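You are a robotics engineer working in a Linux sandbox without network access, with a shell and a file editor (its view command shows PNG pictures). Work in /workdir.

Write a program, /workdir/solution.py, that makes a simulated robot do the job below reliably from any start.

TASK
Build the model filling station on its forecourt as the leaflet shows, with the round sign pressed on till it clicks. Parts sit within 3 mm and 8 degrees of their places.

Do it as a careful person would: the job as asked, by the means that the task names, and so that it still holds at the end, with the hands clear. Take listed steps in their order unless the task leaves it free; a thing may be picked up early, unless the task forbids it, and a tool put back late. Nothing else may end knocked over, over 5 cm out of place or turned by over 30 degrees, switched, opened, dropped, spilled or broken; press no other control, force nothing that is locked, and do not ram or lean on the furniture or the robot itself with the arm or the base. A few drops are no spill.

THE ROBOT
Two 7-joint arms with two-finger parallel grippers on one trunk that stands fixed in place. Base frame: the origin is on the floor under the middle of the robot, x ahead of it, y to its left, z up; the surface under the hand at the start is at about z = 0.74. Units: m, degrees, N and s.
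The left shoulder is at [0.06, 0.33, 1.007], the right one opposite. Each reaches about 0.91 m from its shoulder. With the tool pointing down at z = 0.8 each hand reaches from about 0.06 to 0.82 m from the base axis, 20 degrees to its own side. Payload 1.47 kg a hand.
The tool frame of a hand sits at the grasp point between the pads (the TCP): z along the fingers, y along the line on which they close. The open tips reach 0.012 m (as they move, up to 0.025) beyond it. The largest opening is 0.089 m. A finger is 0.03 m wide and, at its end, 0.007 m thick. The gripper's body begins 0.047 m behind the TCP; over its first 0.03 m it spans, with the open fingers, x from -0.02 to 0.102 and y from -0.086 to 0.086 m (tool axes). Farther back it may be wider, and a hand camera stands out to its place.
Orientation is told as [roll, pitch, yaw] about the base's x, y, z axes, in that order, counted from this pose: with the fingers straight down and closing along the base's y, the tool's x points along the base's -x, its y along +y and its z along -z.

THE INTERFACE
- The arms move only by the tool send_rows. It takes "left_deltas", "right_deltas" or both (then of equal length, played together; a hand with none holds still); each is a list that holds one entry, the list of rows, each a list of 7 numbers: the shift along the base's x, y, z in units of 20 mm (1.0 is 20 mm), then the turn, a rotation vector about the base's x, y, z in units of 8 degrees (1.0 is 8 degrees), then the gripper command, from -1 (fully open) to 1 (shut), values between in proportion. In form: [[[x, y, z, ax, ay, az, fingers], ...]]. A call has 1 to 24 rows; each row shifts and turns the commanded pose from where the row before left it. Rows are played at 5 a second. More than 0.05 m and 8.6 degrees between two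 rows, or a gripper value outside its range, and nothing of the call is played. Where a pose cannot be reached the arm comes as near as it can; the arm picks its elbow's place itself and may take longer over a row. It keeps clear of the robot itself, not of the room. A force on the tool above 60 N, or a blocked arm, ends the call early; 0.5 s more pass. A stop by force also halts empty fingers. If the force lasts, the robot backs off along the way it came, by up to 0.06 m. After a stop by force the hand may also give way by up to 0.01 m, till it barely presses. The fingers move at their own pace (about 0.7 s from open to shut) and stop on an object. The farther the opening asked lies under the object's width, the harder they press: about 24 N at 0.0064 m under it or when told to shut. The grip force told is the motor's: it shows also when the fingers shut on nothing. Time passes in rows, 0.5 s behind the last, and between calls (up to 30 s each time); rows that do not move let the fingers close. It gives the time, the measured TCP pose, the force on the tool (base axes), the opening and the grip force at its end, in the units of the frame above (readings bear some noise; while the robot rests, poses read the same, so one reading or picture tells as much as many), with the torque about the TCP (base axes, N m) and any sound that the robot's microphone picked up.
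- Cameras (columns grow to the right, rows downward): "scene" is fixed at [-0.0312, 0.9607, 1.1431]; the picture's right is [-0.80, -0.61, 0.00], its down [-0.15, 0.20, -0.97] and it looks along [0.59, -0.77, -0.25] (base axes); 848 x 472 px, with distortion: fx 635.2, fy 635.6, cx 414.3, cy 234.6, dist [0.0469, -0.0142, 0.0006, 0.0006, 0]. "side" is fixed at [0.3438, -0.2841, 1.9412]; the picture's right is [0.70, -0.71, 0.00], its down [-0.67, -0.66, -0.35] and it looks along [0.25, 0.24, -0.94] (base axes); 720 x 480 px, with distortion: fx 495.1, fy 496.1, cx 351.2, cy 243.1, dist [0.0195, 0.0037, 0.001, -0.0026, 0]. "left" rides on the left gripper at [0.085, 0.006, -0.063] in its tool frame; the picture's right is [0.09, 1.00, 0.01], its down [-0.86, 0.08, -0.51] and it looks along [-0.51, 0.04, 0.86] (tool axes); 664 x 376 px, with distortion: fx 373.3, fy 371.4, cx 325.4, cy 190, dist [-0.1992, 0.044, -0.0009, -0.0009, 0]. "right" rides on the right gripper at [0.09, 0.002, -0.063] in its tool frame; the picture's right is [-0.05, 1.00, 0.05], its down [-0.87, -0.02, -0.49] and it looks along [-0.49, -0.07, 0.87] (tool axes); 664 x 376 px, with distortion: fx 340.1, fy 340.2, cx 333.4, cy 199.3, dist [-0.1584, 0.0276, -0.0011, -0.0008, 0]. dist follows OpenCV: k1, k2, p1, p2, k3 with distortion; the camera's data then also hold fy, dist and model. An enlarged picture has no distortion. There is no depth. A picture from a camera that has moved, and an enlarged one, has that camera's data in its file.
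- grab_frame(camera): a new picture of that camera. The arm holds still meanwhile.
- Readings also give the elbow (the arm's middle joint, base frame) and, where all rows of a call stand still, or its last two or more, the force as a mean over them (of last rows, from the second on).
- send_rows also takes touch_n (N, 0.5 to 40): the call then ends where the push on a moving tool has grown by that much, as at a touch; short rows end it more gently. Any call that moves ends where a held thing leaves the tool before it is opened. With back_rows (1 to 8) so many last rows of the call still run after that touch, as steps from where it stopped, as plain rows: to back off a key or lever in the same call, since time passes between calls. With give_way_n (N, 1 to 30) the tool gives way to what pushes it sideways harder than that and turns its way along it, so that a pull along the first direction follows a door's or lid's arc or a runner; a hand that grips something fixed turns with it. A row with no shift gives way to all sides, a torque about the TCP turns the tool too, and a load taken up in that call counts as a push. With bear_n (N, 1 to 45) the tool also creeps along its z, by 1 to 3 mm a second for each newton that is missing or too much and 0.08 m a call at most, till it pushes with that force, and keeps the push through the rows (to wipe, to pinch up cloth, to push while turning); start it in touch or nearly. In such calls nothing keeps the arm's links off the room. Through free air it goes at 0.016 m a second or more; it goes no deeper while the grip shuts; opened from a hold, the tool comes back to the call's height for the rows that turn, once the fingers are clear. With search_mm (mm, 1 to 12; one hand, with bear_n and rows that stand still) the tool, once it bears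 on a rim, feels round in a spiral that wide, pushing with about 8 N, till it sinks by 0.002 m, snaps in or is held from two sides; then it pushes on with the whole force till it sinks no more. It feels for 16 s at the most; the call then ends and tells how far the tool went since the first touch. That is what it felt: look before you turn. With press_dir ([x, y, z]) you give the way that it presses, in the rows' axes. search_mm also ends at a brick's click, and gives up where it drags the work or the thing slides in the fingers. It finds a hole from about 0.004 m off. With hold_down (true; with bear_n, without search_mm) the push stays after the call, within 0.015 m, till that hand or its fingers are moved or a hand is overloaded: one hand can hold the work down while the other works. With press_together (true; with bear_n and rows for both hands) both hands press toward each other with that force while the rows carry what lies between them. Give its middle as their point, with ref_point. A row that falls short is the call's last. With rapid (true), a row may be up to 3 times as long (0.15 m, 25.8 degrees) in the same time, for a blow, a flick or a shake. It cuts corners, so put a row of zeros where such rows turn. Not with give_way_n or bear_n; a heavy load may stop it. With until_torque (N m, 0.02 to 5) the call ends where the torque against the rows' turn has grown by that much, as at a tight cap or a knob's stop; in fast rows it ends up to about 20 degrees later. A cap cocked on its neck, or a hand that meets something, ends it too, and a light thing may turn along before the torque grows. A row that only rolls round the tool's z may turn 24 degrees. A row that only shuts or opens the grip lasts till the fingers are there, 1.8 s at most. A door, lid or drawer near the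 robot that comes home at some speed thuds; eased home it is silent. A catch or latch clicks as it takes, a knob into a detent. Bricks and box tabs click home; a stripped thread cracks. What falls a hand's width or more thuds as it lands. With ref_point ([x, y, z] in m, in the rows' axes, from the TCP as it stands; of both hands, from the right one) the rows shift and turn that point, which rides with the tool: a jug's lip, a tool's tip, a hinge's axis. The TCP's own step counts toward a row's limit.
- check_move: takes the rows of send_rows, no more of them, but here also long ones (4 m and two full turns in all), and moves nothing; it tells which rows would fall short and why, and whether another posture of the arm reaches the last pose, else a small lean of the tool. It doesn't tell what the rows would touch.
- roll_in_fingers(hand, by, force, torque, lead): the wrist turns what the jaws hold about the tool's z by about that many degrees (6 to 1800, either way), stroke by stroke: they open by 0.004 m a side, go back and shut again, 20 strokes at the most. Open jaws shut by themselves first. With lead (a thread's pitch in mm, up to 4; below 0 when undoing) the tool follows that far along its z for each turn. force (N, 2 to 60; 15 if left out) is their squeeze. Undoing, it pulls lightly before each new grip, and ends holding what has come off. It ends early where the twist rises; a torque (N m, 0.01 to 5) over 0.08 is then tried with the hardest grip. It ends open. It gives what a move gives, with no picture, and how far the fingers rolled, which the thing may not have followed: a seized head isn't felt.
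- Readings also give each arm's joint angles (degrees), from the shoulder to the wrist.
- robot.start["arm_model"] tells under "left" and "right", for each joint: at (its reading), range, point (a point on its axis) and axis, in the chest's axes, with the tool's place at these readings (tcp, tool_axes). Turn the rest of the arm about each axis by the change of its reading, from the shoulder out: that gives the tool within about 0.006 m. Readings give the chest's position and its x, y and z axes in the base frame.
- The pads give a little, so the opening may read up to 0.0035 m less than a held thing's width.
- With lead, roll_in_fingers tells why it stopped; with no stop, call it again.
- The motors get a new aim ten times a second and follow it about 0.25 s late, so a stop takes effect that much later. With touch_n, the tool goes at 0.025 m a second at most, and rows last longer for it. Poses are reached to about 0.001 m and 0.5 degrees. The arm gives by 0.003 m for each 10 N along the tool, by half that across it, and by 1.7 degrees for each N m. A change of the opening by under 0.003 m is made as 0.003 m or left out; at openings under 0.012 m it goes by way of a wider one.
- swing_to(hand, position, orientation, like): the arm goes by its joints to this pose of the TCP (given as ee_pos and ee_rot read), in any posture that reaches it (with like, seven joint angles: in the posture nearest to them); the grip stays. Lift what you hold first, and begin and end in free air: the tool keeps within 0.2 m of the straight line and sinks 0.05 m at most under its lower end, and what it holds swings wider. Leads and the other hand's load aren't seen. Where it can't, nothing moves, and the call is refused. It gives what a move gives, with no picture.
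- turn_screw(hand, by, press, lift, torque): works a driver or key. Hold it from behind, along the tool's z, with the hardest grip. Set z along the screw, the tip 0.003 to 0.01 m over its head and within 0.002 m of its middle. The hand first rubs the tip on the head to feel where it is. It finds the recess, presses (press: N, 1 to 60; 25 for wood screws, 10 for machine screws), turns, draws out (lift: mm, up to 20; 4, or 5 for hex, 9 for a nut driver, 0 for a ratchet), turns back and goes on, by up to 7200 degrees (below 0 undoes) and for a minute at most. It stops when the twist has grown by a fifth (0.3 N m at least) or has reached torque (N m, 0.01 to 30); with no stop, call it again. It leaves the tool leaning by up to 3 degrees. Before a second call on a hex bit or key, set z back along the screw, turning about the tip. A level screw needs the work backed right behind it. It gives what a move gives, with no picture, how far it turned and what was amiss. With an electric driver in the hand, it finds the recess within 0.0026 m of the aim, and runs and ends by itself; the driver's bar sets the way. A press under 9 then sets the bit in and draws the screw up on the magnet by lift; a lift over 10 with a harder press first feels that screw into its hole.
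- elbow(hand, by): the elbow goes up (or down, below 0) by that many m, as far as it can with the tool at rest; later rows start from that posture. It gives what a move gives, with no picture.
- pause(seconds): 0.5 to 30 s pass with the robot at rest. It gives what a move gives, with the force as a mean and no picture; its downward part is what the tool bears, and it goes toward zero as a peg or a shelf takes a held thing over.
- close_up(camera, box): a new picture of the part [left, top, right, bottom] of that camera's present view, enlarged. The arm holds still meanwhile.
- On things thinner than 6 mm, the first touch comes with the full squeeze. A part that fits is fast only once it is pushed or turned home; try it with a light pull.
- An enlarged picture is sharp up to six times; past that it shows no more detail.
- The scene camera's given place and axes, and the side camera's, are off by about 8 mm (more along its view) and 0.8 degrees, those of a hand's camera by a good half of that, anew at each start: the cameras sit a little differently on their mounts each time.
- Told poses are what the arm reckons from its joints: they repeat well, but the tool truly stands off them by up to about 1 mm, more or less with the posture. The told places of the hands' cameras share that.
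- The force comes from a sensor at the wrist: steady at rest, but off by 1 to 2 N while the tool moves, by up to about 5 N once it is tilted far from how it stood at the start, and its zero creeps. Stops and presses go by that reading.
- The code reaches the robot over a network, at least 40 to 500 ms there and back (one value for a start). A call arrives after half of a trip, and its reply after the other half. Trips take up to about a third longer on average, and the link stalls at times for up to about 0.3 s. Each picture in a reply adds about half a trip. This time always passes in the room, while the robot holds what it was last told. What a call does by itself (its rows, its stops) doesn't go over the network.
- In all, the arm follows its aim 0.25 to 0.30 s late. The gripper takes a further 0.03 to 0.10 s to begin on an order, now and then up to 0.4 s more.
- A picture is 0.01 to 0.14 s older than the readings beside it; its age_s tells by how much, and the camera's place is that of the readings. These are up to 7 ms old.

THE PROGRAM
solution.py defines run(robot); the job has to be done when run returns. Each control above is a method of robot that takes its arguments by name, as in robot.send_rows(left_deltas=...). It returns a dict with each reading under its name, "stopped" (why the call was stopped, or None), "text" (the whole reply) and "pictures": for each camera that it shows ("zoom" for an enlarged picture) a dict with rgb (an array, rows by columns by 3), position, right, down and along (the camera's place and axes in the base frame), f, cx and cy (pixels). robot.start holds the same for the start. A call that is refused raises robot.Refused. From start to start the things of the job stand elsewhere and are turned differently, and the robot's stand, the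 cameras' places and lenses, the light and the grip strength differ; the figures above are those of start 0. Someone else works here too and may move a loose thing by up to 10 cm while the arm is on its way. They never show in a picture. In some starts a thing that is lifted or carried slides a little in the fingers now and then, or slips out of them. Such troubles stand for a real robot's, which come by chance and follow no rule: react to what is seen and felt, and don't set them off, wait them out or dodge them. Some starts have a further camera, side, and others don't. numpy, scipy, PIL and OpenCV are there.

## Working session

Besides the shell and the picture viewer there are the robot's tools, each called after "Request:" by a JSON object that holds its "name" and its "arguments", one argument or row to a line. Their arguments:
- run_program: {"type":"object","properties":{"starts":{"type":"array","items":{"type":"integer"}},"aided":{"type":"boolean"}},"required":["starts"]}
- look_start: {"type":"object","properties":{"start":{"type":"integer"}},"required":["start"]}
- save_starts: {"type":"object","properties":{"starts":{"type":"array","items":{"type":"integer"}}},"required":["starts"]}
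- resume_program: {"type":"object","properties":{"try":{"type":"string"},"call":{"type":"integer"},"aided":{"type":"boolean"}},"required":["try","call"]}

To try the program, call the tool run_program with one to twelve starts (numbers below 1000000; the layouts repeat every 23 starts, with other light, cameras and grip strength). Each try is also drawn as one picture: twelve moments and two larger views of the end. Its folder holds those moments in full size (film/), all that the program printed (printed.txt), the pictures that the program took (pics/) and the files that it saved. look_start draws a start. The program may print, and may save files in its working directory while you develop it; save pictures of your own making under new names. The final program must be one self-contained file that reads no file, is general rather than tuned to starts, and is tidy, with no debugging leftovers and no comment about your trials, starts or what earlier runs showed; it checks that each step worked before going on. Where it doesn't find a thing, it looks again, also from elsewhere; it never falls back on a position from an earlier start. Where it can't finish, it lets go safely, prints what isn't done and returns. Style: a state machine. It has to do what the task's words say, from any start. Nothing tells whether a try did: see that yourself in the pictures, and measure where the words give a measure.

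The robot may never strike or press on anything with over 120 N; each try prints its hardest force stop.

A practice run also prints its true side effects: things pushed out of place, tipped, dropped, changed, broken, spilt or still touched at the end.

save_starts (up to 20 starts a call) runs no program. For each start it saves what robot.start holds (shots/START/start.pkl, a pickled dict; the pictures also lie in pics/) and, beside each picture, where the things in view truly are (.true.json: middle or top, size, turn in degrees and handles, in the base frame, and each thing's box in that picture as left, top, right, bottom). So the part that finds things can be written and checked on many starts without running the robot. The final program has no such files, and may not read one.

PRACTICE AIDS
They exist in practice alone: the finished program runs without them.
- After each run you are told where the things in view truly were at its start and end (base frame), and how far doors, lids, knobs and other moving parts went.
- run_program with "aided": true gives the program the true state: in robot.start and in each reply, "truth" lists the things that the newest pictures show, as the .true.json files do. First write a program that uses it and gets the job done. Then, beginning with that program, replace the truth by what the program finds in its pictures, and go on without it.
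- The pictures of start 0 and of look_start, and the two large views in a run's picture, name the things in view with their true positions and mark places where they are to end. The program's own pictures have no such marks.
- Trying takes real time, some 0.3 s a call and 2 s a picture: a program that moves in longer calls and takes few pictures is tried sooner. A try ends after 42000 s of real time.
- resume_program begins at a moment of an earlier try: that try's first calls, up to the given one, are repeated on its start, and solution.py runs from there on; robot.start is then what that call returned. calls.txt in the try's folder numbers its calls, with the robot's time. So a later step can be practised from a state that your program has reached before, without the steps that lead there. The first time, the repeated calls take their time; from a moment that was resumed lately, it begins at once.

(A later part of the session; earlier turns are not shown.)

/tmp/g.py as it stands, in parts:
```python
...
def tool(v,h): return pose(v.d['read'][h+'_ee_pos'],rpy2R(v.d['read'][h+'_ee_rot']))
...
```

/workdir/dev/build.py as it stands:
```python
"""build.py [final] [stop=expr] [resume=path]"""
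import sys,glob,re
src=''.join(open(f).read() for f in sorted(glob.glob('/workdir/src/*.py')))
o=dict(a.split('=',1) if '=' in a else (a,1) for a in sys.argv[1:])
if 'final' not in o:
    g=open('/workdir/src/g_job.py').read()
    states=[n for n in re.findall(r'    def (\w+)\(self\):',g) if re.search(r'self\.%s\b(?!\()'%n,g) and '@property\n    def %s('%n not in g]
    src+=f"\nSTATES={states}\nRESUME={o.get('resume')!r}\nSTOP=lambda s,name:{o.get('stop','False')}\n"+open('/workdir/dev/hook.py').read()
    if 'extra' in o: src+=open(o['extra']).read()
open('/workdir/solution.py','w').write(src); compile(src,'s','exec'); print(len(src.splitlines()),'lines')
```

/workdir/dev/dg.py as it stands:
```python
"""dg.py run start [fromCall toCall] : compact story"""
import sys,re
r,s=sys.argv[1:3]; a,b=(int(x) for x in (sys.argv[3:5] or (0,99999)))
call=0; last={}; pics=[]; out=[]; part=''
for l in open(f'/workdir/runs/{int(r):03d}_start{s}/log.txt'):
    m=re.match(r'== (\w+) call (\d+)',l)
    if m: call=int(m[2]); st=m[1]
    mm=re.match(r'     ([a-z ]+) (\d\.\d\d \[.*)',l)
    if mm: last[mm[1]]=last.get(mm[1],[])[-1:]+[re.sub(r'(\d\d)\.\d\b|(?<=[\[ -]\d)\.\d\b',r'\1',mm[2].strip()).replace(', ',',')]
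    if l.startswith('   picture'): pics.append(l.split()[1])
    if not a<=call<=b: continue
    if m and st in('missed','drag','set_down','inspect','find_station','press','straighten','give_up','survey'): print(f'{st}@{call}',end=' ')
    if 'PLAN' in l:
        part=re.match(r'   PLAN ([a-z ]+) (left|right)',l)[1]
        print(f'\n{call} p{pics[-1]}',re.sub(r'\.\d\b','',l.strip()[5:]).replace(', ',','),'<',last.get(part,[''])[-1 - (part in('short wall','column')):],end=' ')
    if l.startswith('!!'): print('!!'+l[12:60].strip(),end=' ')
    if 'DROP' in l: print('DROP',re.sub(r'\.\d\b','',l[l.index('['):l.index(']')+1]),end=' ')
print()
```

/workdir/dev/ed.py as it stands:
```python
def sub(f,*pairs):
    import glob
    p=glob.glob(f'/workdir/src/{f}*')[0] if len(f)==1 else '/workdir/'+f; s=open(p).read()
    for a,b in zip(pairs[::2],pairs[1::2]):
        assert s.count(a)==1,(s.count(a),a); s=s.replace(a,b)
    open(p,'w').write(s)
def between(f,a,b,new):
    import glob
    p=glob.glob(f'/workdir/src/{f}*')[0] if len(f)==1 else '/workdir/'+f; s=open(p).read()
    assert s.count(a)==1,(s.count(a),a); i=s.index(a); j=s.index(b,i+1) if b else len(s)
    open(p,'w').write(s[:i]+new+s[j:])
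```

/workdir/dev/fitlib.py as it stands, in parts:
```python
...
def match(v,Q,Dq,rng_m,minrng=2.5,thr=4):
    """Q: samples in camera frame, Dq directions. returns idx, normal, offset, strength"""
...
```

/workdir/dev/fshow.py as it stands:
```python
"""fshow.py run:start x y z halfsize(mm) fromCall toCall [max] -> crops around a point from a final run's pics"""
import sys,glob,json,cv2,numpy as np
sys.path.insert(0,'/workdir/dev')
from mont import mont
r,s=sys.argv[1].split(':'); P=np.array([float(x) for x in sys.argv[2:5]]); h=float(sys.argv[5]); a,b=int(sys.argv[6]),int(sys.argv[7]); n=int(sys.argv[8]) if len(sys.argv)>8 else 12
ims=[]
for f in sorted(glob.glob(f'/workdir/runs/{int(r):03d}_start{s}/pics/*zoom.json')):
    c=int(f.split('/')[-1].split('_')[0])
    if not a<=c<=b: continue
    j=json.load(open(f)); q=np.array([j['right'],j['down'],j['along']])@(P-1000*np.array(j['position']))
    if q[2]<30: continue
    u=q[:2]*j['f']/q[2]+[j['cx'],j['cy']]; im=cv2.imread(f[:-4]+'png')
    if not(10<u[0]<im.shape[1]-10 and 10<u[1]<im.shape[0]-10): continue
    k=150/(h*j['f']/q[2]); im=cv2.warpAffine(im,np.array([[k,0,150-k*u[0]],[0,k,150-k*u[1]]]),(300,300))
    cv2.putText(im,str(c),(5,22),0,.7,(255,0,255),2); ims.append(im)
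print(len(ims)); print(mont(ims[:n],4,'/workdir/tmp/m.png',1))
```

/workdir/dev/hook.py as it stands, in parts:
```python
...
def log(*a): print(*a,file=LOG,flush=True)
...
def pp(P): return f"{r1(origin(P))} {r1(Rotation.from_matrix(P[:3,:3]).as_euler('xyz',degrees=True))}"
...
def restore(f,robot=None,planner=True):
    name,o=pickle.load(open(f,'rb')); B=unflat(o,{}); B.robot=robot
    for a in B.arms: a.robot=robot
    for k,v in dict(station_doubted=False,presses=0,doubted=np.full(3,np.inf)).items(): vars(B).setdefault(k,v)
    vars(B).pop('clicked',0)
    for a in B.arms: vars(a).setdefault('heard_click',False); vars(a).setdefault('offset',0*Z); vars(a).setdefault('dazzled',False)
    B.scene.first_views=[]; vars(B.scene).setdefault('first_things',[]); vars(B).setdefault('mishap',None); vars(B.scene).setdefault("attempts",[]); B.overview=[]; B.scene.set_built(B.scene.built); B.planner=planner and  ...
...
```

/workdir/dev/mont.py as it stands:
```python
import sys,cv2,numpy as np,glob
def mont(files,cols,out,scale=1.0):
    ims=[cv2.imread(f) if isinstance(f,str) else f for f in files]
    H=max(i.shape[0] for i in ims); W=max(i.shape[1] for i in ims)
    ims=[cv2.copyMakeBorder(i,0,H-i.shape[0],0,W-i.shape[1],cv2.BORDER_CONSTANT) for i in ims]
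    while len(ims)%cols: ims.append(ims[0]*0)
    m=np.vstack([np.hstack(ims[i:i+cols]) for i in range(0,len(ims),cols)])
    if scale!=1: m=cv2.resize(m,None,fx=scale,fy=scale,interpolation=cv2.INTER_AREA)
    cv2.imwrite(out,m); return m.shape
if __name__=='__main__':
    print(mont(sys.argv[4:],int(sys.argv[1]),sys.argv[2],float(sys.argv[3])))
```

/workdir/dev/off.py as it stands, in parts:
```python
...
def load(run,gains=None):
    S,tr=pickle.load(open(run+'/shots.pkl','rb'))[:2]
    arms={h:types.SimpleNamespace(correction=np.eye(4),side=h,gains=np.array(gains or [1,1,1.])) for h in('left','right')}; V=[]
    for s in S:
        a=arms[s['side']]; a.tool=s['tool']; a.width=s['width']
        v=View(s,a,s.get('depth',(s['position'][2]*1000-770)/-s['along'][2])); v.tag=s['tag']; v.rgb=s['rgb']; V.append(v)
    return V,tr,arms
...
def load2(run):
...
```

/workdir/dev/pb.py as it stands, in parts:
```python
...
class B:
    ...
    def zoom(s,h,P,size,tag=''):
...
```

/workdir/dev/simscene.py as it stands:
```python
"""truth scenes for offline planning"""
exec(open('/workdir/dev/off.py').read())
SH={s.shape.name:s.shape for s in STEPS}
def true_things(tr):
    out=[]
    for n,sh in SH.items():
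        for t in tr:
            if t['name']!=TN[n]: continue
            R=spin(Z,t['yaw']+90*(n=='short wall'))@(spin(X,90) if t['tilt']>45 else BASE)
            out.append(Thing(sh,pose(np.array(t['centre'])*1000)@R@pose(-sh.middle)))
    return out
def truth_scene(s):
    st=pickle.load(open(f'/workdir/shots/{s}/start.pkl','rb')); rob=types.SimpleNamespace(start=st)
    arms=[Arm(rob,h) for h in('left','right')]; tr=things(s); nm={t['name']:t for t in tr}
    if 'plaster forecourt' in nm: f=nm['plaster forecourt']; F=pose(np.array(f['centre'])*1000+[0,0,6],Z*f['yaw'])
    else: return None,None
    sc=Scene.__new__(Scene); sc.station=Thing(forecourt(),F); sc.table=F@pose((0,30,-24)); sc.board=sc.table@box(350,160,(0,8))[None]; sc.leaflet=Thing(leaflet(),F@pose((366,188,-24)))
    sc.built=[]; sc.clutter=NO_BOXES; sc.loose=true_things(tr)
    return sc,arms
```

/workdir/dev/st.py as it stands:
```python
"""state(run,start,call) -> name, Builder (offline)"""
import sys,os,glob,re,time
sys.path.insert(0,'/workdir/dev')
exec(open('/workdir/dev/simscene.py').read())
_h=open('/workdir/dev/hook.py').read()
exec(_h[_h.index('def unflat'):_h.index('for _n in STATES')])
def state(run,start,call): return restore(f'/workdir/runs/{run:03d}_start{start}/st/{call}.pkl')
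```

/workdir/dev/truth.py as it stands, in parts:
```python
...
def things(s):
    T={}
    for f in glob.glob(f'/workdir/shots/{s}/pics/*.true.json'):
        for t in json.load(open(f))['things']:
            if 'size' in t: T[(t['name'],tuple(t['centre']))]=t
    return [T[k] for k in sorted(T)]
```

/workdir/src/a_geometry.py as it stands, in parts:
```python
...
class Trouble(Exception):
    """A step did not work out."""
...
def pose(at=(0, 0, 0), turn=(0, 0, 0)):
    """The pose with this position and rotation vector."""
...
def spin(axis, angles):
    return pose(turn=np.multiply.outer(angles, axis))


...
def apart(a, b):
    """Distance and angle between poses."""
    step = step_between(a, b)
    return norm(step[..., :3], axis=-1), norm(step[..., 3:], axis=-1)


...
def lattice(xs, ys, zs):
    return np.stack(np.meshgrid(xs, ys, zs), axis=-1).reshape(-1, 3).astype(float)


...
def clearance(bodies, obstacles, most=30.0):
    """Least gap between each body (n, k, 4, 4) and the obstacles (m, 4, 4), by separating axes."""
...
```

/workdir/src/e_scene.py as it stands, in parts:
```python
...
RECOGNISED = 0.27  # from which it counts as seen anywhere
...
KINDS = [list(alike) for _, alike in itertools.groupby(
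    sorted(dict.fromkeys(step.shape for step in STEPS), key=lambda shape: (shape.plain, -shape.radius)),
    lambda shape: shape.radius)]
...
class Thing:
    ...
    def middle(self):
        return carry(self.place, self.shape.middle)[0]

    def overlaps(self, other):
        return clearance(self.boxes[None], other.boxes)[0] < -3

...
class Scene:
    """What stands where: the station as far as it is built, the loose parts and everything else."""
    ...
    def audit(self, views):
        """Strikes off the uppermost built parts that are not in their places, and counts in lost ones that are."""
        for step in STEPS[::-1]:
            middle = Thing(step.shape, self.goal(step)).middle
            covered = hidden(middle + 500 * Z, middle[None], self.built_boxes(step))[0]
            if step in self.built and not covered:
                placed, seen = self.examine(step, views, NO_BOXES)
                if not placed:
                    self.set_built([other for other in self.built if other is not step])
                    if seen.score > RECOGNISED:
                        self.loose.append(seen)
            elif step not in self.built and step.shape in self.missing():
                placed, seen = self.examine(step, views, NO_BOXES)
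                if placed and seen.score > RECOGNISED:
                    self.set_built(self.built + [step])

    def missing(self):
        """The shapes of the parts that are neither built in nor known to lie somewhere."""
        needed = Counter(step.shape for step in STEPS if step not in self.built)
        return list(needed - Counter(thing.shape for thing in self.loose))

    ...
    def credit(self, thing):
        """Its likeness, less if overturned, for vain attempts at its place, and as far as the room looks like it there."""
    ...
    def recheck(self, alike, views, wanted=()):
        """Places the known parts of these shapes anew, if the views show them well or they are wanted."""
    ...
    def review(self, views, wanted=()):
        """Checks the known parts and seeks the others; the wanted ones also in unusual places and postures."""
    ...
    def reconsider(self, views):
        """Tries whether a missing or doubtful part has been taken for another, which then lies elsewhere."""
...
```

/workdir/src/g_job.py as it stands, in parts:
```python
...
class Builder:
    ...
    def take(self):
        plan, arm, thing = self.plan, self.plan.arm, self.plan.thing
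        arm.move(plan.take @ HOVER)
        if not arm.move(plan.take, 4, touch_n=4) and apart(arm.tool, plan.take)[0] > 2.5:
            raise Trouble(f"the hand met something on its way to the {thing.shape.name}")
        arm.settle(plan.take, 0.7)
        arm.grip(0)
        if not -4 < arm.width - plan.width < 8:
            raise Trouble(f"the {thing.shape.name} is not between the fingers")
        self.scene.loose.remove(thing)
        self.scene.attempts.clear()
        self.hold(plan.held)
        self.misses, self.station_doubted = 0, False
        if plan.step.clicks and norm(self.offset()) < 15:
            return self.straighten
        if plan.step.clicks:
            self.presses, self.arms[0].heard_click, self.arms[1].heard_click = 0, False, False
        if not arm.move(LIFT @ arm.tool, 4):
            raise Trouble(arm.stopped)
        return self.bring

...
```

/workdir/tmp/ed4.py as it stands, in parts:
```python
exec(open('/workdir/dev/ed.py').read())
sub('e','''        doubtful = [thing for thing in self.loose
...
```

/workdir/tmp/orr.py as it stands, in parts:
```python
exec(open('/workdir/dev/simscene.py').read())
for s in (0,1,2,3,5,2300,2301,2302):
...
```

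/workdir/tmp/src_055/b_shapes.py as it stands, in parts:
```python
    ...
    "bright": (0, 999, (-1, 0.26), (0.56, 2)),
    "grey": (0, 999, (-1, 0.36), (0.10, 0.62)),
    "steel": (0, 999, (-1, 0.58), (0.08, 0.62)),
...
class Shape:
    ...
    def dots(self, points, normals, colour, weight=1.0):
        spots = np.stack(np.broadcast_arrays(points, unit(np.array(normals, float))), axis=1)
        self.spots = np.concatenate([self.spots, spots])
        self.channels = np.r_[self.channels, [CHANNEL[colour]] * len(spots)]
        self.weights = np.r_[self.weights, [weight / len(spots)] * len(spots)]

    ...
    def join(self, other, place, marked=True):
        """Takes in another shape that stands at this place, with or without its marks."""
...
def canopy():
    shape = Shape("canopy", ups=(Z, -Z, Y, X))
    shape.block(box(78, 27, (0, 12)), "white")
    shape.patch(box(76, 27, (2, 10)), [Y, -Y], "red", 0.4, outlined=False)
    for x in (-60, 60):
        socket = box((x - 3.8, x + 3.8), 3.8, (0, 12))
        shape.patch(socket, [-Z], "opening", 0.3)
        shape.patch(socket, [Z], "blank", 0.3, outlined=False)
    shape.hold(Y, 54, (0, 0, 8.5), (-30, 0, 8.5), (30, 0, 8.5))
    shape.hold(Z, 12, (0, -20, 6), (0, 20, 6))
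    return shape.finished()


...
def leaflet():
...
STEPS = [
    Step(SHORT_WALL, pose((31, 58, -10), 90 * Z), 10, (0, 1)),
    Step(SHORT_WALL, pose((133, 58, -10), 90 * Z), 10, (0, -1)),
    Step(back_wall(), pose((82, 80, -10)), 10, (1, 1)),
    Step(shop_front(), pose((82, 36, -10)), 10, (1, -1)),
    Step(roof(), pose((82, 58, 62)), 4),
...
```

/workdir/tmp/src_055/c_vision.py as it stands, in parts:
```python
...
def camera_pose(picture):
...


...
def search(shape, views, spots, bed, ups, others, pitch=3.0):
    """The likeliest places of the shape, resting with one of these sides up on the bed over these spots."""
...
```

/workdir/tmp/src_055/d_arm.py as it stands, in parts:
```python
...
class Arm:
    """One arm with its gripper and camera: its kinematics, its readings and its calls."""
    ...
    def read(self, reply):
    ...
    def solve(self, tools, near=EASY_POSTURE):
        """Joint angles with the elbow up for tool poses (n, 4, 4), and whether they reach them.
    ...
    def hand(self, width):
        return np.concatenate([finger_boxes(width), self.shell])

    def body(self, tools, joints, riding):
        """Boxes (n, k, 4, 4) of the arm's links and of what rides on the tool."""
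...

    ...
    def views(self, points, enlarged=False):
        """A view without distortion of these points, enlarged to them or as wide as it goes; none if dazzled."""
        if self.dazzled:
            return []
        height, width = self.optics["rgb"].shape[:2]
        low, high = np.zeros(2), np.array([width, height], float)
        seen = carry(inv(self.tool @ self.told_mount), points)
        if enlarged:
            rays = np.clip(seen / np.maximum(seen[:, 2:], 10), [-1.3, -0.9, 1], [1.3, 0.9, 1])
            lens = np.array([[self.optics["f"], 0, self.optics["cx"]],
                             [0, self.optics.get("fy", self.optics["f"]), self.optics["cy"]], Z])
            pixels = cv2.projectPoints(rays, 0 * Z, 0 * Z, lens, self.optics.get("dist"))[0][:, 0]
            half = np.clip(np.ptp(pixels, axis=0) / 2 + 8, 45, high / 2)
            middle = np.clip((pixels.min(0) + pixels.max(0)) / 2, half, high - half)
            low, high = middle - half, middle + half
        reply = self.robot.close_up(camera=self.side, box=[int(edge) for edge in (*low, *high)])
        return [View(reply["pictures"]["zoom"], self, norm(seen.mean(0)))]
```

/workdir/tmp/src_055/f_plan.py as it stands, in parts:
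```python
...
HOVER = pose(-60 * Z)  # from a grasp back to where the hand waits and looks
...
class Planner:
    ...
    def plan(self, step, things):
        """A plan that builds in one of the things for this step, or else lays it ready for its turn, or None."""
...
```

View /workdir/tmp/m.png

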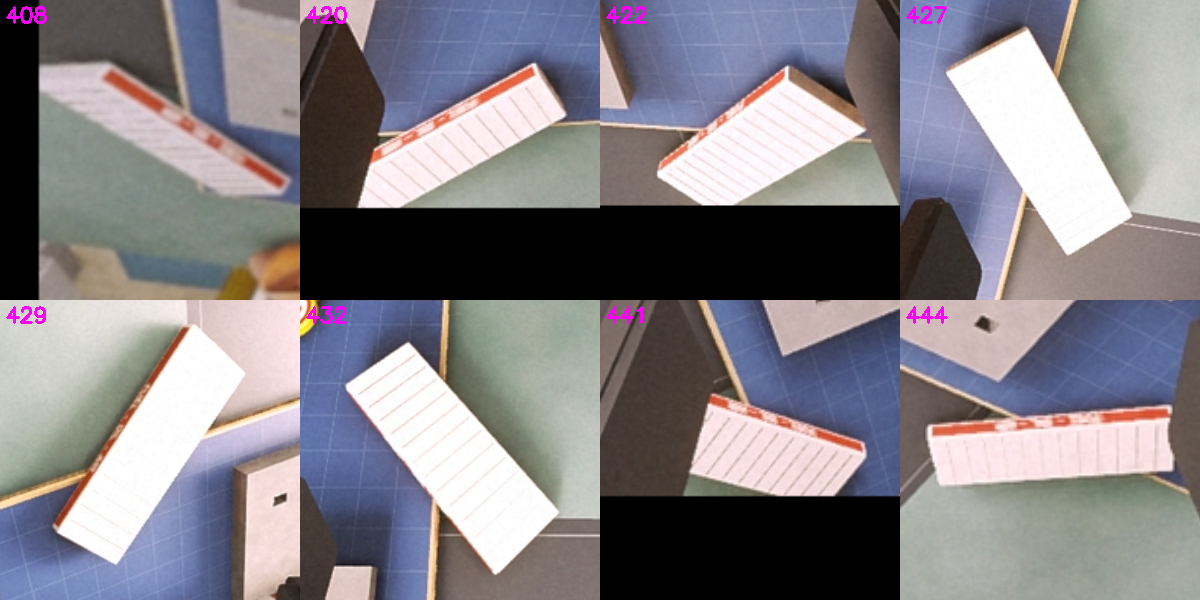

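```bash
cd /workdir && export OMP_NUM_THREADS=1 && python3 - <<'E'
exec(open('dev/ed.py').read())
sub('b','"grey": (0, 999, (-1, 0.36), (0.10, 0.62))','"grey": (0, 999, (-1, 0.36), (0.10, 0.68))',
'''    for x in (-60, 60):
        socket''','''    shape.dots(lattice(np.linspace(-70, 70, 7), [-25.3, 25.3], [12]), Z, "white")
    for x in (-60, 60):
        socket''')
E
cat > dev/conf.py <<'E'
"""conf.py run:start... : for each shape, the best standing phantom (nothing excluded but larger true parts) against the true score"""
import sys; A=sys.argv[1:]
exec(open('/workdir/dev/st.py').read())
for a in A:
    r,s=map(int,a.split(':')); V,S,tr,calls,start=load2(f'{r:03d}_start{s}')
    L=open(f'/workdir/runs/{r:03d}_start{s}/log.txt').read(); c=int(re.search(r'== choose call (\d+)',L)[1])
    _,B=restore(f'/workdir/runs/{r:03d}_start{s}/st/{c}.pkl',planner=False); sc=B.scene; old=sc.loose; sc.loose=[]; sc.first_things=[]
    vs=[V[i] for i,x in enumerate(S) if x['tag']=='survey' and x['call']<=c]
    for v in vs: arm=B.arms[v.arm.side=='right']; v.arm.correction=arm.correction; v.arm.offset=arm.offset
    R=[]; _s=Scene.settle_on
    def so(s,a,r): R.extend(r); _s(s,a,r)
    Scene.settle_on=so
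    t=time.time(); sc.review(vs); R1=list(R); sc.reconsider(vs); [sc.recheck(k,vs) for k in KINDS]; t=time.time()-t; out=[]; Scene.settle_on=_s
    for k in KINDS:
        mine=[th for th in sc.loose if th.shape in k]
        ph=max([x.score for x in R1 if x.shape in k and not any(map(x.overlaps,mine))],default=0)
        out.append(f"{k[0].name[:3]} {min([m.score for m in mine],default=0)*100:.0f}/{ph*100:.0f}")
    for th in sc.loose:
        d=min((norm(th.middle-o.middle)+apart(th.place@th.shape.twins,o.place)[1].min()/3 for o in old if o.shape is th.shape),default=99)
        if d>3: out.append(f'DIFF {th.shape.name} {d:.0f} {th.score:.2f} {th.middle.round()}')
    print(a,f'{t:.0f}s',' '.join(out),[s.name for s in sc.missing()] or '',flush=True)
E
(python3 dev/conf.py 57:1043 52:1034 35:52 53:1040 43:88 46:1021 39:68 53:1041 52:1036 36:47 35:62 36:56 54:2402 55:2399 39:73 44:1016 > tmp/conf.txt 2>&1 &) ; python3 dev/dg.py 55 2394 | tail -n 6 | cut -c1-420; python3 dev/dg.py 55 2404 | tail -n 5 | cut -c1-500; grep -n "hand met" -B0 runs/056_start1044/printed.txt
```

```text
958 p218 pole right w12 tilt 31/30 [-0,27,51] [0,-60,90] STAGE < ['0.69 [662,-233,758] [89,-2,-152]'] !!the pole is not between the fingers') survey@979 
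997 p229 pole right w12 tilt 31/30 [-0,27,51] [0,-60,90] STAGE < ['0.71 [664,-232,758] [89,-6,-152]'] !!the pole is not between the fingers') survey@1019 
1036 p240 pole right w12 tilt 1/0 [-0,24,43] [90,90,0] STAGE < ['0.77 [666,-231,759] [89,0,-151]'] 
1047 p244 pole right w8 tilt 2/70 [20,0,61] [180,-70,180] < ['0.54 [670,-237,744] [-4,-68,-60]'] 
1057 p248 pole right w8 tilt 32/20 [0,0,69] [180,20,180] < ['0.41 [627,-151,744] [-0,-51,128]'] 
1068 p252 pole right w8 tilt 13/50 [11,0,112] [180,-50,180] < ['0.55 [670,-224,748] [-7,62,112]'] 
461 p111 shop front left w8 tilt 70/20 [0,0,67] [180,20,180] < ['0.92 [795,99,801] [-26,89,95]'] 
506 p119 roof right w57 tilt 20/20 [7,0,28] [180,-20,180] < ['0.84 [552,249,746] [-1,-0,15]'] DROP [64, 47, 103] !!dropped roof') survey@530 
547 p130 roof left w57 tilt 10/10 [42,0,27] [180,-10,180] STAGE < ['0.80 [683,-47,828] [-0,-0,93]'] 
581 p136 short wall left w8 tilt 30/30 [-21,-0,86] [180,-30,0] STAGE < ['0.45 [730,-373,733] [85,14,-41]', '0.45 [730,13,741] [-1,0,92]'] drag@604 !!the short wall is not under the fingers') survey@614 
651 p159 short wall right w8 tilt 0/0 [0,0,67] [180,0,0] < ['0.59 [694,-103,752] [1,-1,2]', '0.60 [691,-105,752] [0,0,2]'] 
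1:take: the hand met something on its way to the pole
```

```bash
cd /workdir && cat tmp/conf.txt; pgrep -fa conf.py | head -2; python3 dev/dg.py 55 2394 900 2000 | cut -c1-260 | head -4; awk '/== take call 9[67]/,/== survey/' runs/055_start2394/log.txt | head -14 | cut -c1-200; awk '/== choose call 1030/,0' runs/055_start2394/log.txt | grep -v swing_to | cut -c1-160 | head -40
```

```text
57:1043 99s can 74/46 lon 54/0 roo 64/6 tax 52/7 col 56/16 sho 53/54 red 52/12 sig 61/14 pol 59/22 
52:1034 93s can 82/0 lon 77/0 roo 77/0 tax 90/0 col 43/11 sho 68/18 red 60/14 sig 74/0 pol 61/29 DIFF pole 454 0.61 [534. 237. 788.] 

900 p203 pole right w8 tilt 0/0 [0,0,69] [180,0,0] < ['0.81 [729,-332,750] [0,0,92]'] DROP [231, 39, 35] !!dropped pole') survey@927 
945 p214 pole right w12 tilt 31/30 [-0,27,51] [0,-60,90] STAGE < ['0.66 [662,-233,757] [89,-4,-152]'] 
958 p218 pole right w12 tilt 31/30 [-0,27,51] [0,-60,90] STAGE < ['0.69 [662,-233,758] [89,-2,-152]'] !!the pole is not between the fingers') survey@979 
== take call 970 real 2852
   #971 t1822.7 send_rows r 1  F [0.6, 0.1, 0.8] w 22.1  
   #972 t1826.3 send_rows r 15 {'touch_n': 4} F [1.0, 0.1, 0.5] w 22.1  
   #973 t1827.1 send_rows r 1  F [0.9, 0.1, 0.4] w 22.1  
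   #974 t1827.9 send_rows r 1  F [0.8, 0.1, 0.7] w 22.1  
   #975 t1829.0 send_rows r 1  F [0.8, 0.0, 0.6] w 7.9  
!! Trouble('the pole is not between the fingers')
== recover call 975 real 2858
   #976 t1830.2 send_rows r 1  F [0.9, 0.3, 0.5] w 18.0  
   #977 t1831.9 send_rows r 4  F [1.0, -0.1, 0.4] w 18.0  
   #978 t1833.7 swing_to r 0  dj 0 dp 0.3 w 18.0  
   #979 t1835.5 swing_to r 0  dj 1 dp 0.5 w 18.0  
== survey call 979 real 2865
```

```bash
cd /workdir && python3 - <<'E'
import glob,re,collections
D=collections.defaultdict(list)
for f in sorted(glob.glob('runs/0[45]*/log.txt')):
    part=None;st=None;w=[]
    for l in open(f):
        m=re.match(r'   PLAN ([a-z ]+) (left|right) w([\d.]+)',l)
        if m: part=(m[1],float(m[3]))
        m=re.match(r'== (\w+)',l)
        if m:
            if st=='take' and w: D[part].append(round(w[-1]-part[1],1))
            st=m[1]; w=[]
        m=re.search(r' w ([\d.]+)',l)
        if m and st=='take': w.append(float(m[1]))
for k,v in sorted(D.items()): v.sort(); print(k,len(v),v[:4],v[len(v)//2],v[-4:])
E
sleep 420; cat tmp/conf.txt
```

```text
('canopy', 54.0) 56 [-0.4, -0.1, -0.1, 0.0] 0.0 [0.1, 0.1, 0.3, 0.5]
('column', 12.0) 87 [-0.2, -0.2, -0.1, -0.1] 0.0 [0.2, 0.2, 0.2, 0.4]
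('green pump', 14.0) 38 [-0.1, -0.1, -0.1, -0.1] 0.0 [0.1, 0.1, 0.4, 0.4]
('green pump', 20.0) 35 [-0.2, -0.1, -0.1, -0.1] 0.0 [0.1, 0.1, 0.1, 0.2]
('long wall', 8.0) 63 [-0.1, -0.1, -0.1, -0.1] 0.0 [0.4, 0.4, 0.4, 0.5]
('long wall', 76.0) 1 [-0.1] -0.1 [-0.1]
('pole', 8.0) 15 [-8.0, -8.0, -0.1, -0.1] 0.0 [0.1, 0.1, 0.1, 0.1]
('pole', 12.0) 35 [-12.0, -12.0, -4.1, -4.1] 0.0 [0.2, 0.2, 0.4, 0.5]
('red pump', 14.0) 32 [-0.1, -0.1, -0.1, -0.1] 0.0 [0.1, 0.1, 0.1, 0.5]
('red pump', 20.0) 27 [-0.1, -0.1, -0.1, -0.1] 0.0 [0.4, 0.8, 0.8, 0.8]
('roof', 57.0) 56 [-57.0, -19.5, -0.3, -0.3] 0.1 [0.3, 0.3, 0.6, 9.8]
('shop front', 8.0) 59 [-8.0, -0.1, -0.1, -0.1] 0.0 [0.2, 0.2, 0.3, 0.4]
('shop front', 76.0) 8 [-36.4, -0.1, 0.0, 0.0] 0.0 [0.0, 0.0, 0.4, 10.0]
('short wall', 8.0) 113 [-8.0, -8.0, -0.1, -0.1] 1.2 [1.7, 1.7, 1.7, 1.7]
('short wall', 35.2) 36 [-0.5, -0.5, -0.5, -0.5] -0.4 [0.1, 0.2, 0.4, 9.5]
('sign', 44.0) 40 [-0.3, -0.1, -0.1, -0.1] 0.0 [0.1, 0.2, 0.2, 0.2]
('taxi', 42.2) 59 [-3.1, -0.3, -0.3, -0.3] -0.2 [0.3, 1.0, 1.3, 1.4]
57:1043 99s can 74/46 lon 54/0 roo 64/6 tax 52/7 col 56/16 sho 53/54 red 52/12 sig 61/14 pol 59/22 
52:1034 93s can 82/0 lon 77/0 roo 77/0 tax 90/0 col 43/11 sho 68/18 red 60/14 sig 74/0 pol 61/29 DIFF pole 454 0.61 [534. 237. 788.] 
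35:52 111s can 84/47 lon 64/0 roo 69/0 tax 43/0 col 46/15 sho 56/51 red 67/17 sig 81/0 pol 65/16 
53:1040 115s can 78/48 lon 73/0 roo 93/0 tax 83/0 col 53/19 sho 60/57 red 54/5 sig 74/9 pol 41/14 
43:88 98s can 69/0 lon 82/0 roo 75/12 tax 78/0 col 64/15 sho 61/25 red 64/17 sig 99/5 pol 59/16 DIFF canopy 23 0.69 [824. 246. 747.] 
46:1021 99s can 66/0 lon 83/0 roo 86/0 tax 75/5 col 43/17 sho 54/60 red 55/14 sig 77/0 pol 74/14 
```

```bash
cd /workdir && export OMP_NUM_THREADS=1 && pkill -f conf.py; python3 - <<'E'
exec(open('dev/ed.py').read())
sub('dev/conf.py','''        ph=max([x.score for x in R1 if x.shape in k and not any(map(x.overlaps,mine))],default=0)
''','''        phs=[x for x in R1 if x.shape in k and min([norm(x.middle-m.middle) for m in mine],default=99)>25 and not any(map(x.overlaps,mine))]; ph=max([x.score for x in phs],default=0)
        if ph>.3: x=max(phs,key=lambda x:x.score); out.append(f"(on {min(sc.loose,key=lambda t:norm(t.middle-x.middle)).shape.name} {[t.shape.name for t in sc.loose if t.overlaps(x)]})")
''')
E
grep -m1 "canopy" runs/043_start88/log.txt; python3 - <<'E'
import pickle
S=pickle.load(open('/workdir/runs/043_start88/shots.pkl','rb'))[0]
print([t['centre'] for t in S[25]['truth'] if t['name']=='station canopy'])
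E
grep "   canopy" runs/043_start88/log.txt | head -5
python3 dev/conf.py 57:1043 46:1021 35:52 53:1040
```

```text
     canopy 0.52 [841.1, 231.0, 741.2] [-0.4, -0.8, 138.6] 
[[0.824, 0.246, 0.747]]
     canopy 0.52 [841.1, 231.0, 741.2] [-0.4, -0.8, 138.6] 
     canopy 0.48 [842.5, 229.9, 741.0] [-0.8, -0.6, 138.7] 
     canopy 0.42 [842.5, 230.3, 740.6] [-1.5, 0.0, 138.5] 
     canopy 0.42 [842.5, 230.3, 740.6] [-1.5, 0.0, 138.5] 
     canopy 0.51 [842.0, 230.1, 740.9] [-1.2, 0.3, 138.2] 
57:1043 104s (on roof ['roof']) can 74/46 lon 54/0 roo 64/6 tax 52/7 col 56/16 (on short wall ['shop front']) sho 53/54 red 52/12 sig 61/14 pol 59/22 
46:1021 97s can 66/0 lon 83/0 roo 86/0 tax 75/5 col 43/16 (on short wall ['long wall']) sho 54/55 red 55/14 sig 77/0 pol 74/14 
35:52 112s (on canopy []) can 84/47 lon 64/0 roo 69/0 tax 43/0 col 46/15 (on shop front ['shop front']) sho 56/51 red 67/17 sig 81/0 pol 65/16 
53:1040 115s (on canopy []) can 78/48 lon 73/0 roo 93/0 tax 83/0 col 53/19 (on long wall ['long wall']) sho 60/57 red 54/5 sig 74/9 pol 41/14 
```

```bash
cd /workdir && python3 dev/fshow.py 56:1044 622 376 800 80 440 560 16; grep -c . runs/056_start1044/calls.txt; head -3 runs/056_start1044/calls.txt
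```

```text
17
(1200, 1200, 3)
660
1 1.5 s send_rows
2 3.6 s send_rows
3 6.3 s swing_to
```

View /workdir/tmp/m.png

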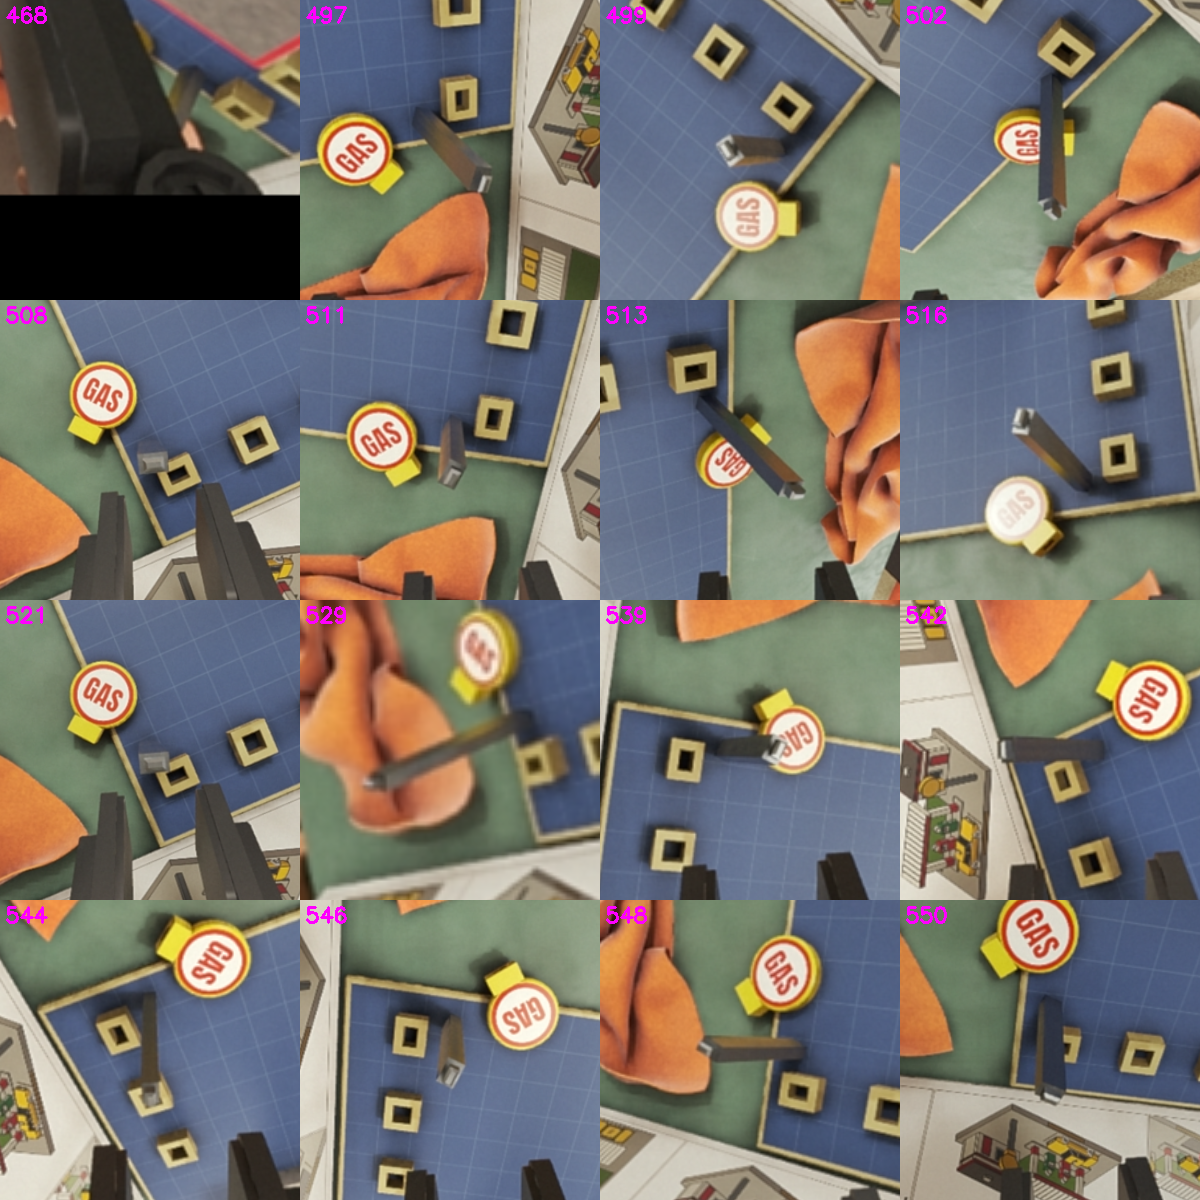

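```bash
cd /workdir && sed -n 503,562p runs/056_start1044/calls.txt | sed 's/ s / /;s/send_rows/R/;s/swing_to/S/;s/close_up/P/' | tr '\n' ';'; ls shots | head -50 | tr '\n' ' '; cat runs/056_start1044/pics/000_left.json
```

```text
503 984.2 P;504 985.4 R;505 989.2 R;506 990.3 R;507 992.3 R;508 994.0 R;509 995.4 S;510 996.7 S;511 998.4 S;512 1000.9 R;513 1001.1 P;514 1003.4 S;515 1005.0 S;516 1005.2 P;517 1007.6 R;518 1010.2 R;519 1013.0 R;520 1016.4 R;521 1018.0 R;522 1020.5 R;523 1021.7 R;524 1025.0 R;525 1025.3 P;526 1025.8 P;527 1028.3 S;528 1030.0 S;529 1032.1 S;530 1032.3 P;531 1034.5 S;532 1034.8 P;533 1038.2 S;534 1038.5 P;535 1042.6 R;536 1045.7 S;537 1048.0 S;538 1048.2 P;539 1049.4 R;540 1053.5 R;541 1054.5 R;542 1056.2 R;543 1058.2 R;544 1060.3 R;545 1062.1 S;546 1063.9 S;547 1065.6 S;548 1067.2 S;549 1068.8 S;550 1071.8 R;551 1072.0 P;552 1075.4 S;553 1077.3 S;554 1077.6 P;555 1080.8 R;556 1081.8 R;557 1082.8 R;558 1086.1 R;559 1087.3 R;560 1090.7 R;561 1090.9 P;562 1091.3 P;0 1 10 102 11 12 13 14 140 15 16 17 18 19 2 20 21 22 23 2300 2301 2302 2303 2304 2305 2306 2307 2308 2309 2310 2311 2312 2313 2314 2315 2316 2317 2318 2319 2320 2321 2322 2327 2330 2332 2341 2342 2345 2350 2353 {"position": [0.4142, 0.3567, 1.1121], "right": [0.0849, 0.9956, 0.0398], "down": [0.8474, -0.0932, 0.5226], "along": [0.5241, -0.0106, -0.8517], "f": 352.3, "cx": 338.7, "cy": 195.7, "fy": 352.1, "dist": [-0.1999, 0.0651, -0.0013, -0.0009, 0], "model": "radial", "age_s": 0.122}
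```

Request:
{"name": "save_starts", "arguments": {
  "starts": [1044]
}}

```text
shots/1044: start.pkl, pics/000_scene.true.json, pics/000_right.true.json, pics/000_left.true.json, pics/000_side.true.json
```

```bash
cd /workdir && export OMP_NUM_THREADS=1 && cat > tmp/t4.py <<'E'
exec(open('/workdir/dev/simscene.py').read())
import json
st=pickle.load(open('shots/1044/start.pkl','rb')); rob=types.SimpleNamespace(start=st); arms=[Arm(rob,h) for h in('left','right')]
tr=things(1044); T=[t for t in true_things(tr) if t.shape.name=='pole'][0]; print(pp(T.place))
L=[t for t in tr if 'leaflet' in t['name']]; print(L[:1])
F=pose((693,33,758),82*Z); lf=F@pose((366,188,-24))@leaflet().solids
ps=sorted(int(f.split('/')[-1][:3]) for f in glob.glob('runs/056_start1044/pics/*zoom.json')); cs=[l.split()[0] for l in open('runs/056_start1044/calls.txt') if 'close_up' in l]
for n in [p for p in ps if p in(508,521) or 548<p<565]:
    j=json.load(open(f'runs/056_start1044/pics/{n}_zoom.json')); a=arms[0]; tool=camera_pose(j)@inv(a.told_mount)@inv(HOVER)
    q,ok=a.solve(tool[None]); print(n,cs[ps.index(n)],j['f'],pp(inv(T.place)@tool),q.round(),clearance(a.body(tool[None],q,a.hand(20)),lf).round())
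E
python3 tmp/t4.py;  sed -n 563,600p runs/056_start1044/calls.txt | sed 's/ s / /;s/send_rows/R/;s/swing_to/S/;s/close_up/P/' | tr '\n' ';'
```

```text
[622.  376.  742.2] [   0.    0. -117.]
[{'name': 'model filling station leaflet', 'centre': [0.462, 0.435, 0.867], 'size': [0.42, 0.193, 0.265], 'yaw': 82.0, 'tilt': 0, 'foot_top_z': [0.734, 0.999], 'box': [13, -1, 683, 141]}]
508 459 297.9 [ 0.   1.1 85.4] [-179.8  -30.1   89.2] [[ -5.  20.   0. 124.  57.  19. -84.]] [8.]
521 472 297.9 [-0.5  0.8 85.3] [179.5 -30.1  90.6] [[ -5.  20.   0. 124.  57.  19. -84.]] [7.]
550 500 297.9 [ -1.2  13.9 129.5] [-176.9    5.5  121.7] [[-3. 30.  0. 91. -3. 64.  3.]] [30.]
553 503 297.9 [ -0.2 -12.9  78.5] [-179.6  -10.3   92.7] [[ -7.  22.   0. 117.   9.  32. -38.]] [12.]
564 513 297.9 [127.2 244.4  52.6] [175.9  -5.9 109.5] [[13. 68.  0. 40.  4. 65.  4.]] [-30.]
563 1095.1 S;564 1097.1 S;565 1098.5 R;566 1100.5 S;567 1102.4 S;568 1104.3 S;569 1106.6 R;570 1109.1 R;571 1111.5 R;572 1113.9 R;573 1116.1 R;574 1118.7 S;575 1121.2 S;576 1123.2 S;577 1125.6 S;578 1125.9 P;579 1128.2 S;580 1128.5 P;581 1130.7 S;582 1132.7 S;583 1132.9 P;584 1146.0 R;585 1147.9 S;586 1148.2 P;587 1149.4 R;588 1153.1 R;589 1154.1 R;590 1156.0 R;591 1158.0 R;592 1161.0 S;593 1163.9 S;594 1167.0 R;595 1167.2 P;596 1170.3 S;597 1172.0 S;598 1172.2 P;599 1175.7 R;600 1176.7 R;
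```

```bash
cd /workdir && python3 - <<'E'
exec(open('dev/ed.py').read())
sub('g','''        if not -4 < arm.width - plan.width < 8:
            raise Trouble(f"the {thing.shape.name} is not between the fingers")
''','''        if not -5 < arm.width - plan.width < 8:
            raise Trouble(f"the {thing.shape.name} is not between the fingers")
        if thing.shape.plain and abs(arm.width - plan.width) > 2 and plan.step in STEPS:
            plan.grasp = spin(Z, 90) @ plan.grasp  # the bar is held by its other two faces
''')
sub('e','''        for step in STEPS[::-1]:
            middle = Thing''','''        lost = [thing.shape for thing in self.loose if self.credit(thing) < RECOGNISED]
        for step in STEPS[::-1]:
            middle = Thing''','''elif step not in self.built and step.shape in self.missing():''','''elif step not in self.built and step.shape in lost + self.missing():''')
E
grep -n "row 1 steps" -B6 runs/055_start2394/log.txt | cut -c1-170 | head -12; cat dev/x_drop.py; awk '/== survey call 530/,/== choose/' runs/055_start2404/log.txt | grep -v "swing_to\|picture\|send_rows" | cut -c1-150 | head -20;  awk '/== choose call 57/,/PLAN/' runs/055_start2404/log.txt | grep -v "swing_to\|picture\|send_rows" | cut -c1-150 | head
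```

```text
894-   #552 t999.5 send_rows r 1  F [0.1, 0.2, -0.1] w 13.9  
895-   #553 t1001.3 send_rows r 6  F [0.3, 0.5, -0.1] w 13.9  
896-== bring call 553 real 1766
897-   #554 t1005.1 send_rows r 14  F [0.4, 0.0, 0.0] w 13.9  
898-   #555 t1008.0 send_rows r 14  F [0.4, 0.5, -0.2] w 0.0 stopped in row 12 (right hand): the held thing left the tool; the commanded pose is now the measured one 
899-   DROP red pump 28 41 [48.8, -44.0, 40.8] [1.3, -7.3, -71.2]
900:   REFUSED send_rows 0 row 1 steps farther than a row can; nothing moved
901:!! Refused('row 1 steps farther than a row can; nothing moved')

# practice bench: lets the part go on its way, to exercise the recovery
_tr=Builder.travel; DR=dict(plan=None,rng=None)
def _travel(s,arm,goal):
    if DR['rng'] is None and len(arm.load): DR['rng']=np.random.default_rng(int(abs(s.scene.station.place[0,3])*1000))
    if len(arm.load) and s.plan is not DR['plan'] and s.tries.get(s.plan.step,9)==1 and s.misses==0:
        DR['plan']=s.plan; rng=DR['rng']
        if rng.random()<DROP:
            out,across,back=arm.route(goal,arm.riding,s.surroundings(arm),peril=s.scene.peril)
            j0=arm.solve(out[-1:],arm.joints)[0][0]
            T=np.concatenate([out,arm.path(np.array([j0,*across]),20)[0],back]); k=int(rng.integers(1,len(T)))
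            arm.follow(T[:k])
            if s.plan.thing.shape.name in('roof','canopy','taxi') and rng.random()<TUMBLE:
                ax=X if s.plan.thing.shape.name=='taxi' else X
                for sg in (1,-1):
                    G=pose(25*Z)@arm.tool@spin(ax,sg*65); C=line(arm.tool,G,10)
                    if arm.passes(C,arm.riding,s.surroundings(arm)): arm.follow(C); T=np.array([G]*(k+3)); log('   tumble'); break
            log('   DROP',s.plan.thing.shape.name,k,len(T),pp(inv(s.scene.station.place)@s.carried))
            arm.command=1-2*(arm.width+5)/WIDE_OPEN; arm.follow(np.concatenate([T,T[-1:],T[-1:]])[k:k+3]); arm.command=1.0
            raise Trouble('dropped '+s.plan.thing.shape.name)
    _tr(s,arm,goal)
Builder.travel=_travel; DROP=0.7; TUMBLE=0.7
== survey call 530 real 1947
   locate forecourt [121, 122, 123, 124] 0.65 [-0.1, 0.0, -0.0] [0.0, -0.0, -0.1]
   review 20s missing ['short wall', 'roof'] 
     taxi 0.84 [347.5, 292.2, 739.2] [0.2, -0.1, 92.4] 
     red pump 0.69 [705.2, -227.8, 744.8] [0.1, 0.4, 100.4] 
     canopy 0.62 [525.6, -250.0, 744.9] [-0.2, -0.2, 10.7]
   review 118s missing [] 
     roof 0.92 [683.6, -47.2, 828.4] [0.4, -0.1, 93.2] 
     taxi 0.84 [347.5, 292.1, 739.2] [0.2, -0.1, 92.4] 
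     red pump 0.69 [705.2, -227.8, 744.5] [0.2, 0.3, 100.6] 
     canopy 0.62 [525.6, -250.0, 744.8] [-0.3, -0.1, 10.8] 
     short wall 0.45 [730.3, -373.7, 733.8] [85.3, 14.0, -41.2]
   offsets [0.0, -0.1, 0.2]
   cal ['[2.0, -3.6, -1.0] [0.3, -0.1, 0.2]', '[0.9, -2.6, 3.9] [-0.3, -0.0, 0.1]'] [630.5, 24.9, 762.0] [0.0, 0.0, -88.1] leaflet [364.0, 191.2, -24.
== choose call 547 real 2126
```

```bash
cd /workdir && python3 dev/build.py final && rm -rf tmp/src_058 && cp -r src tmp/src_058 && python3 -m pyflakes solution.py 2>&1 | head
```

```text
2327 lines
python3.13: No module named pyflakes
```

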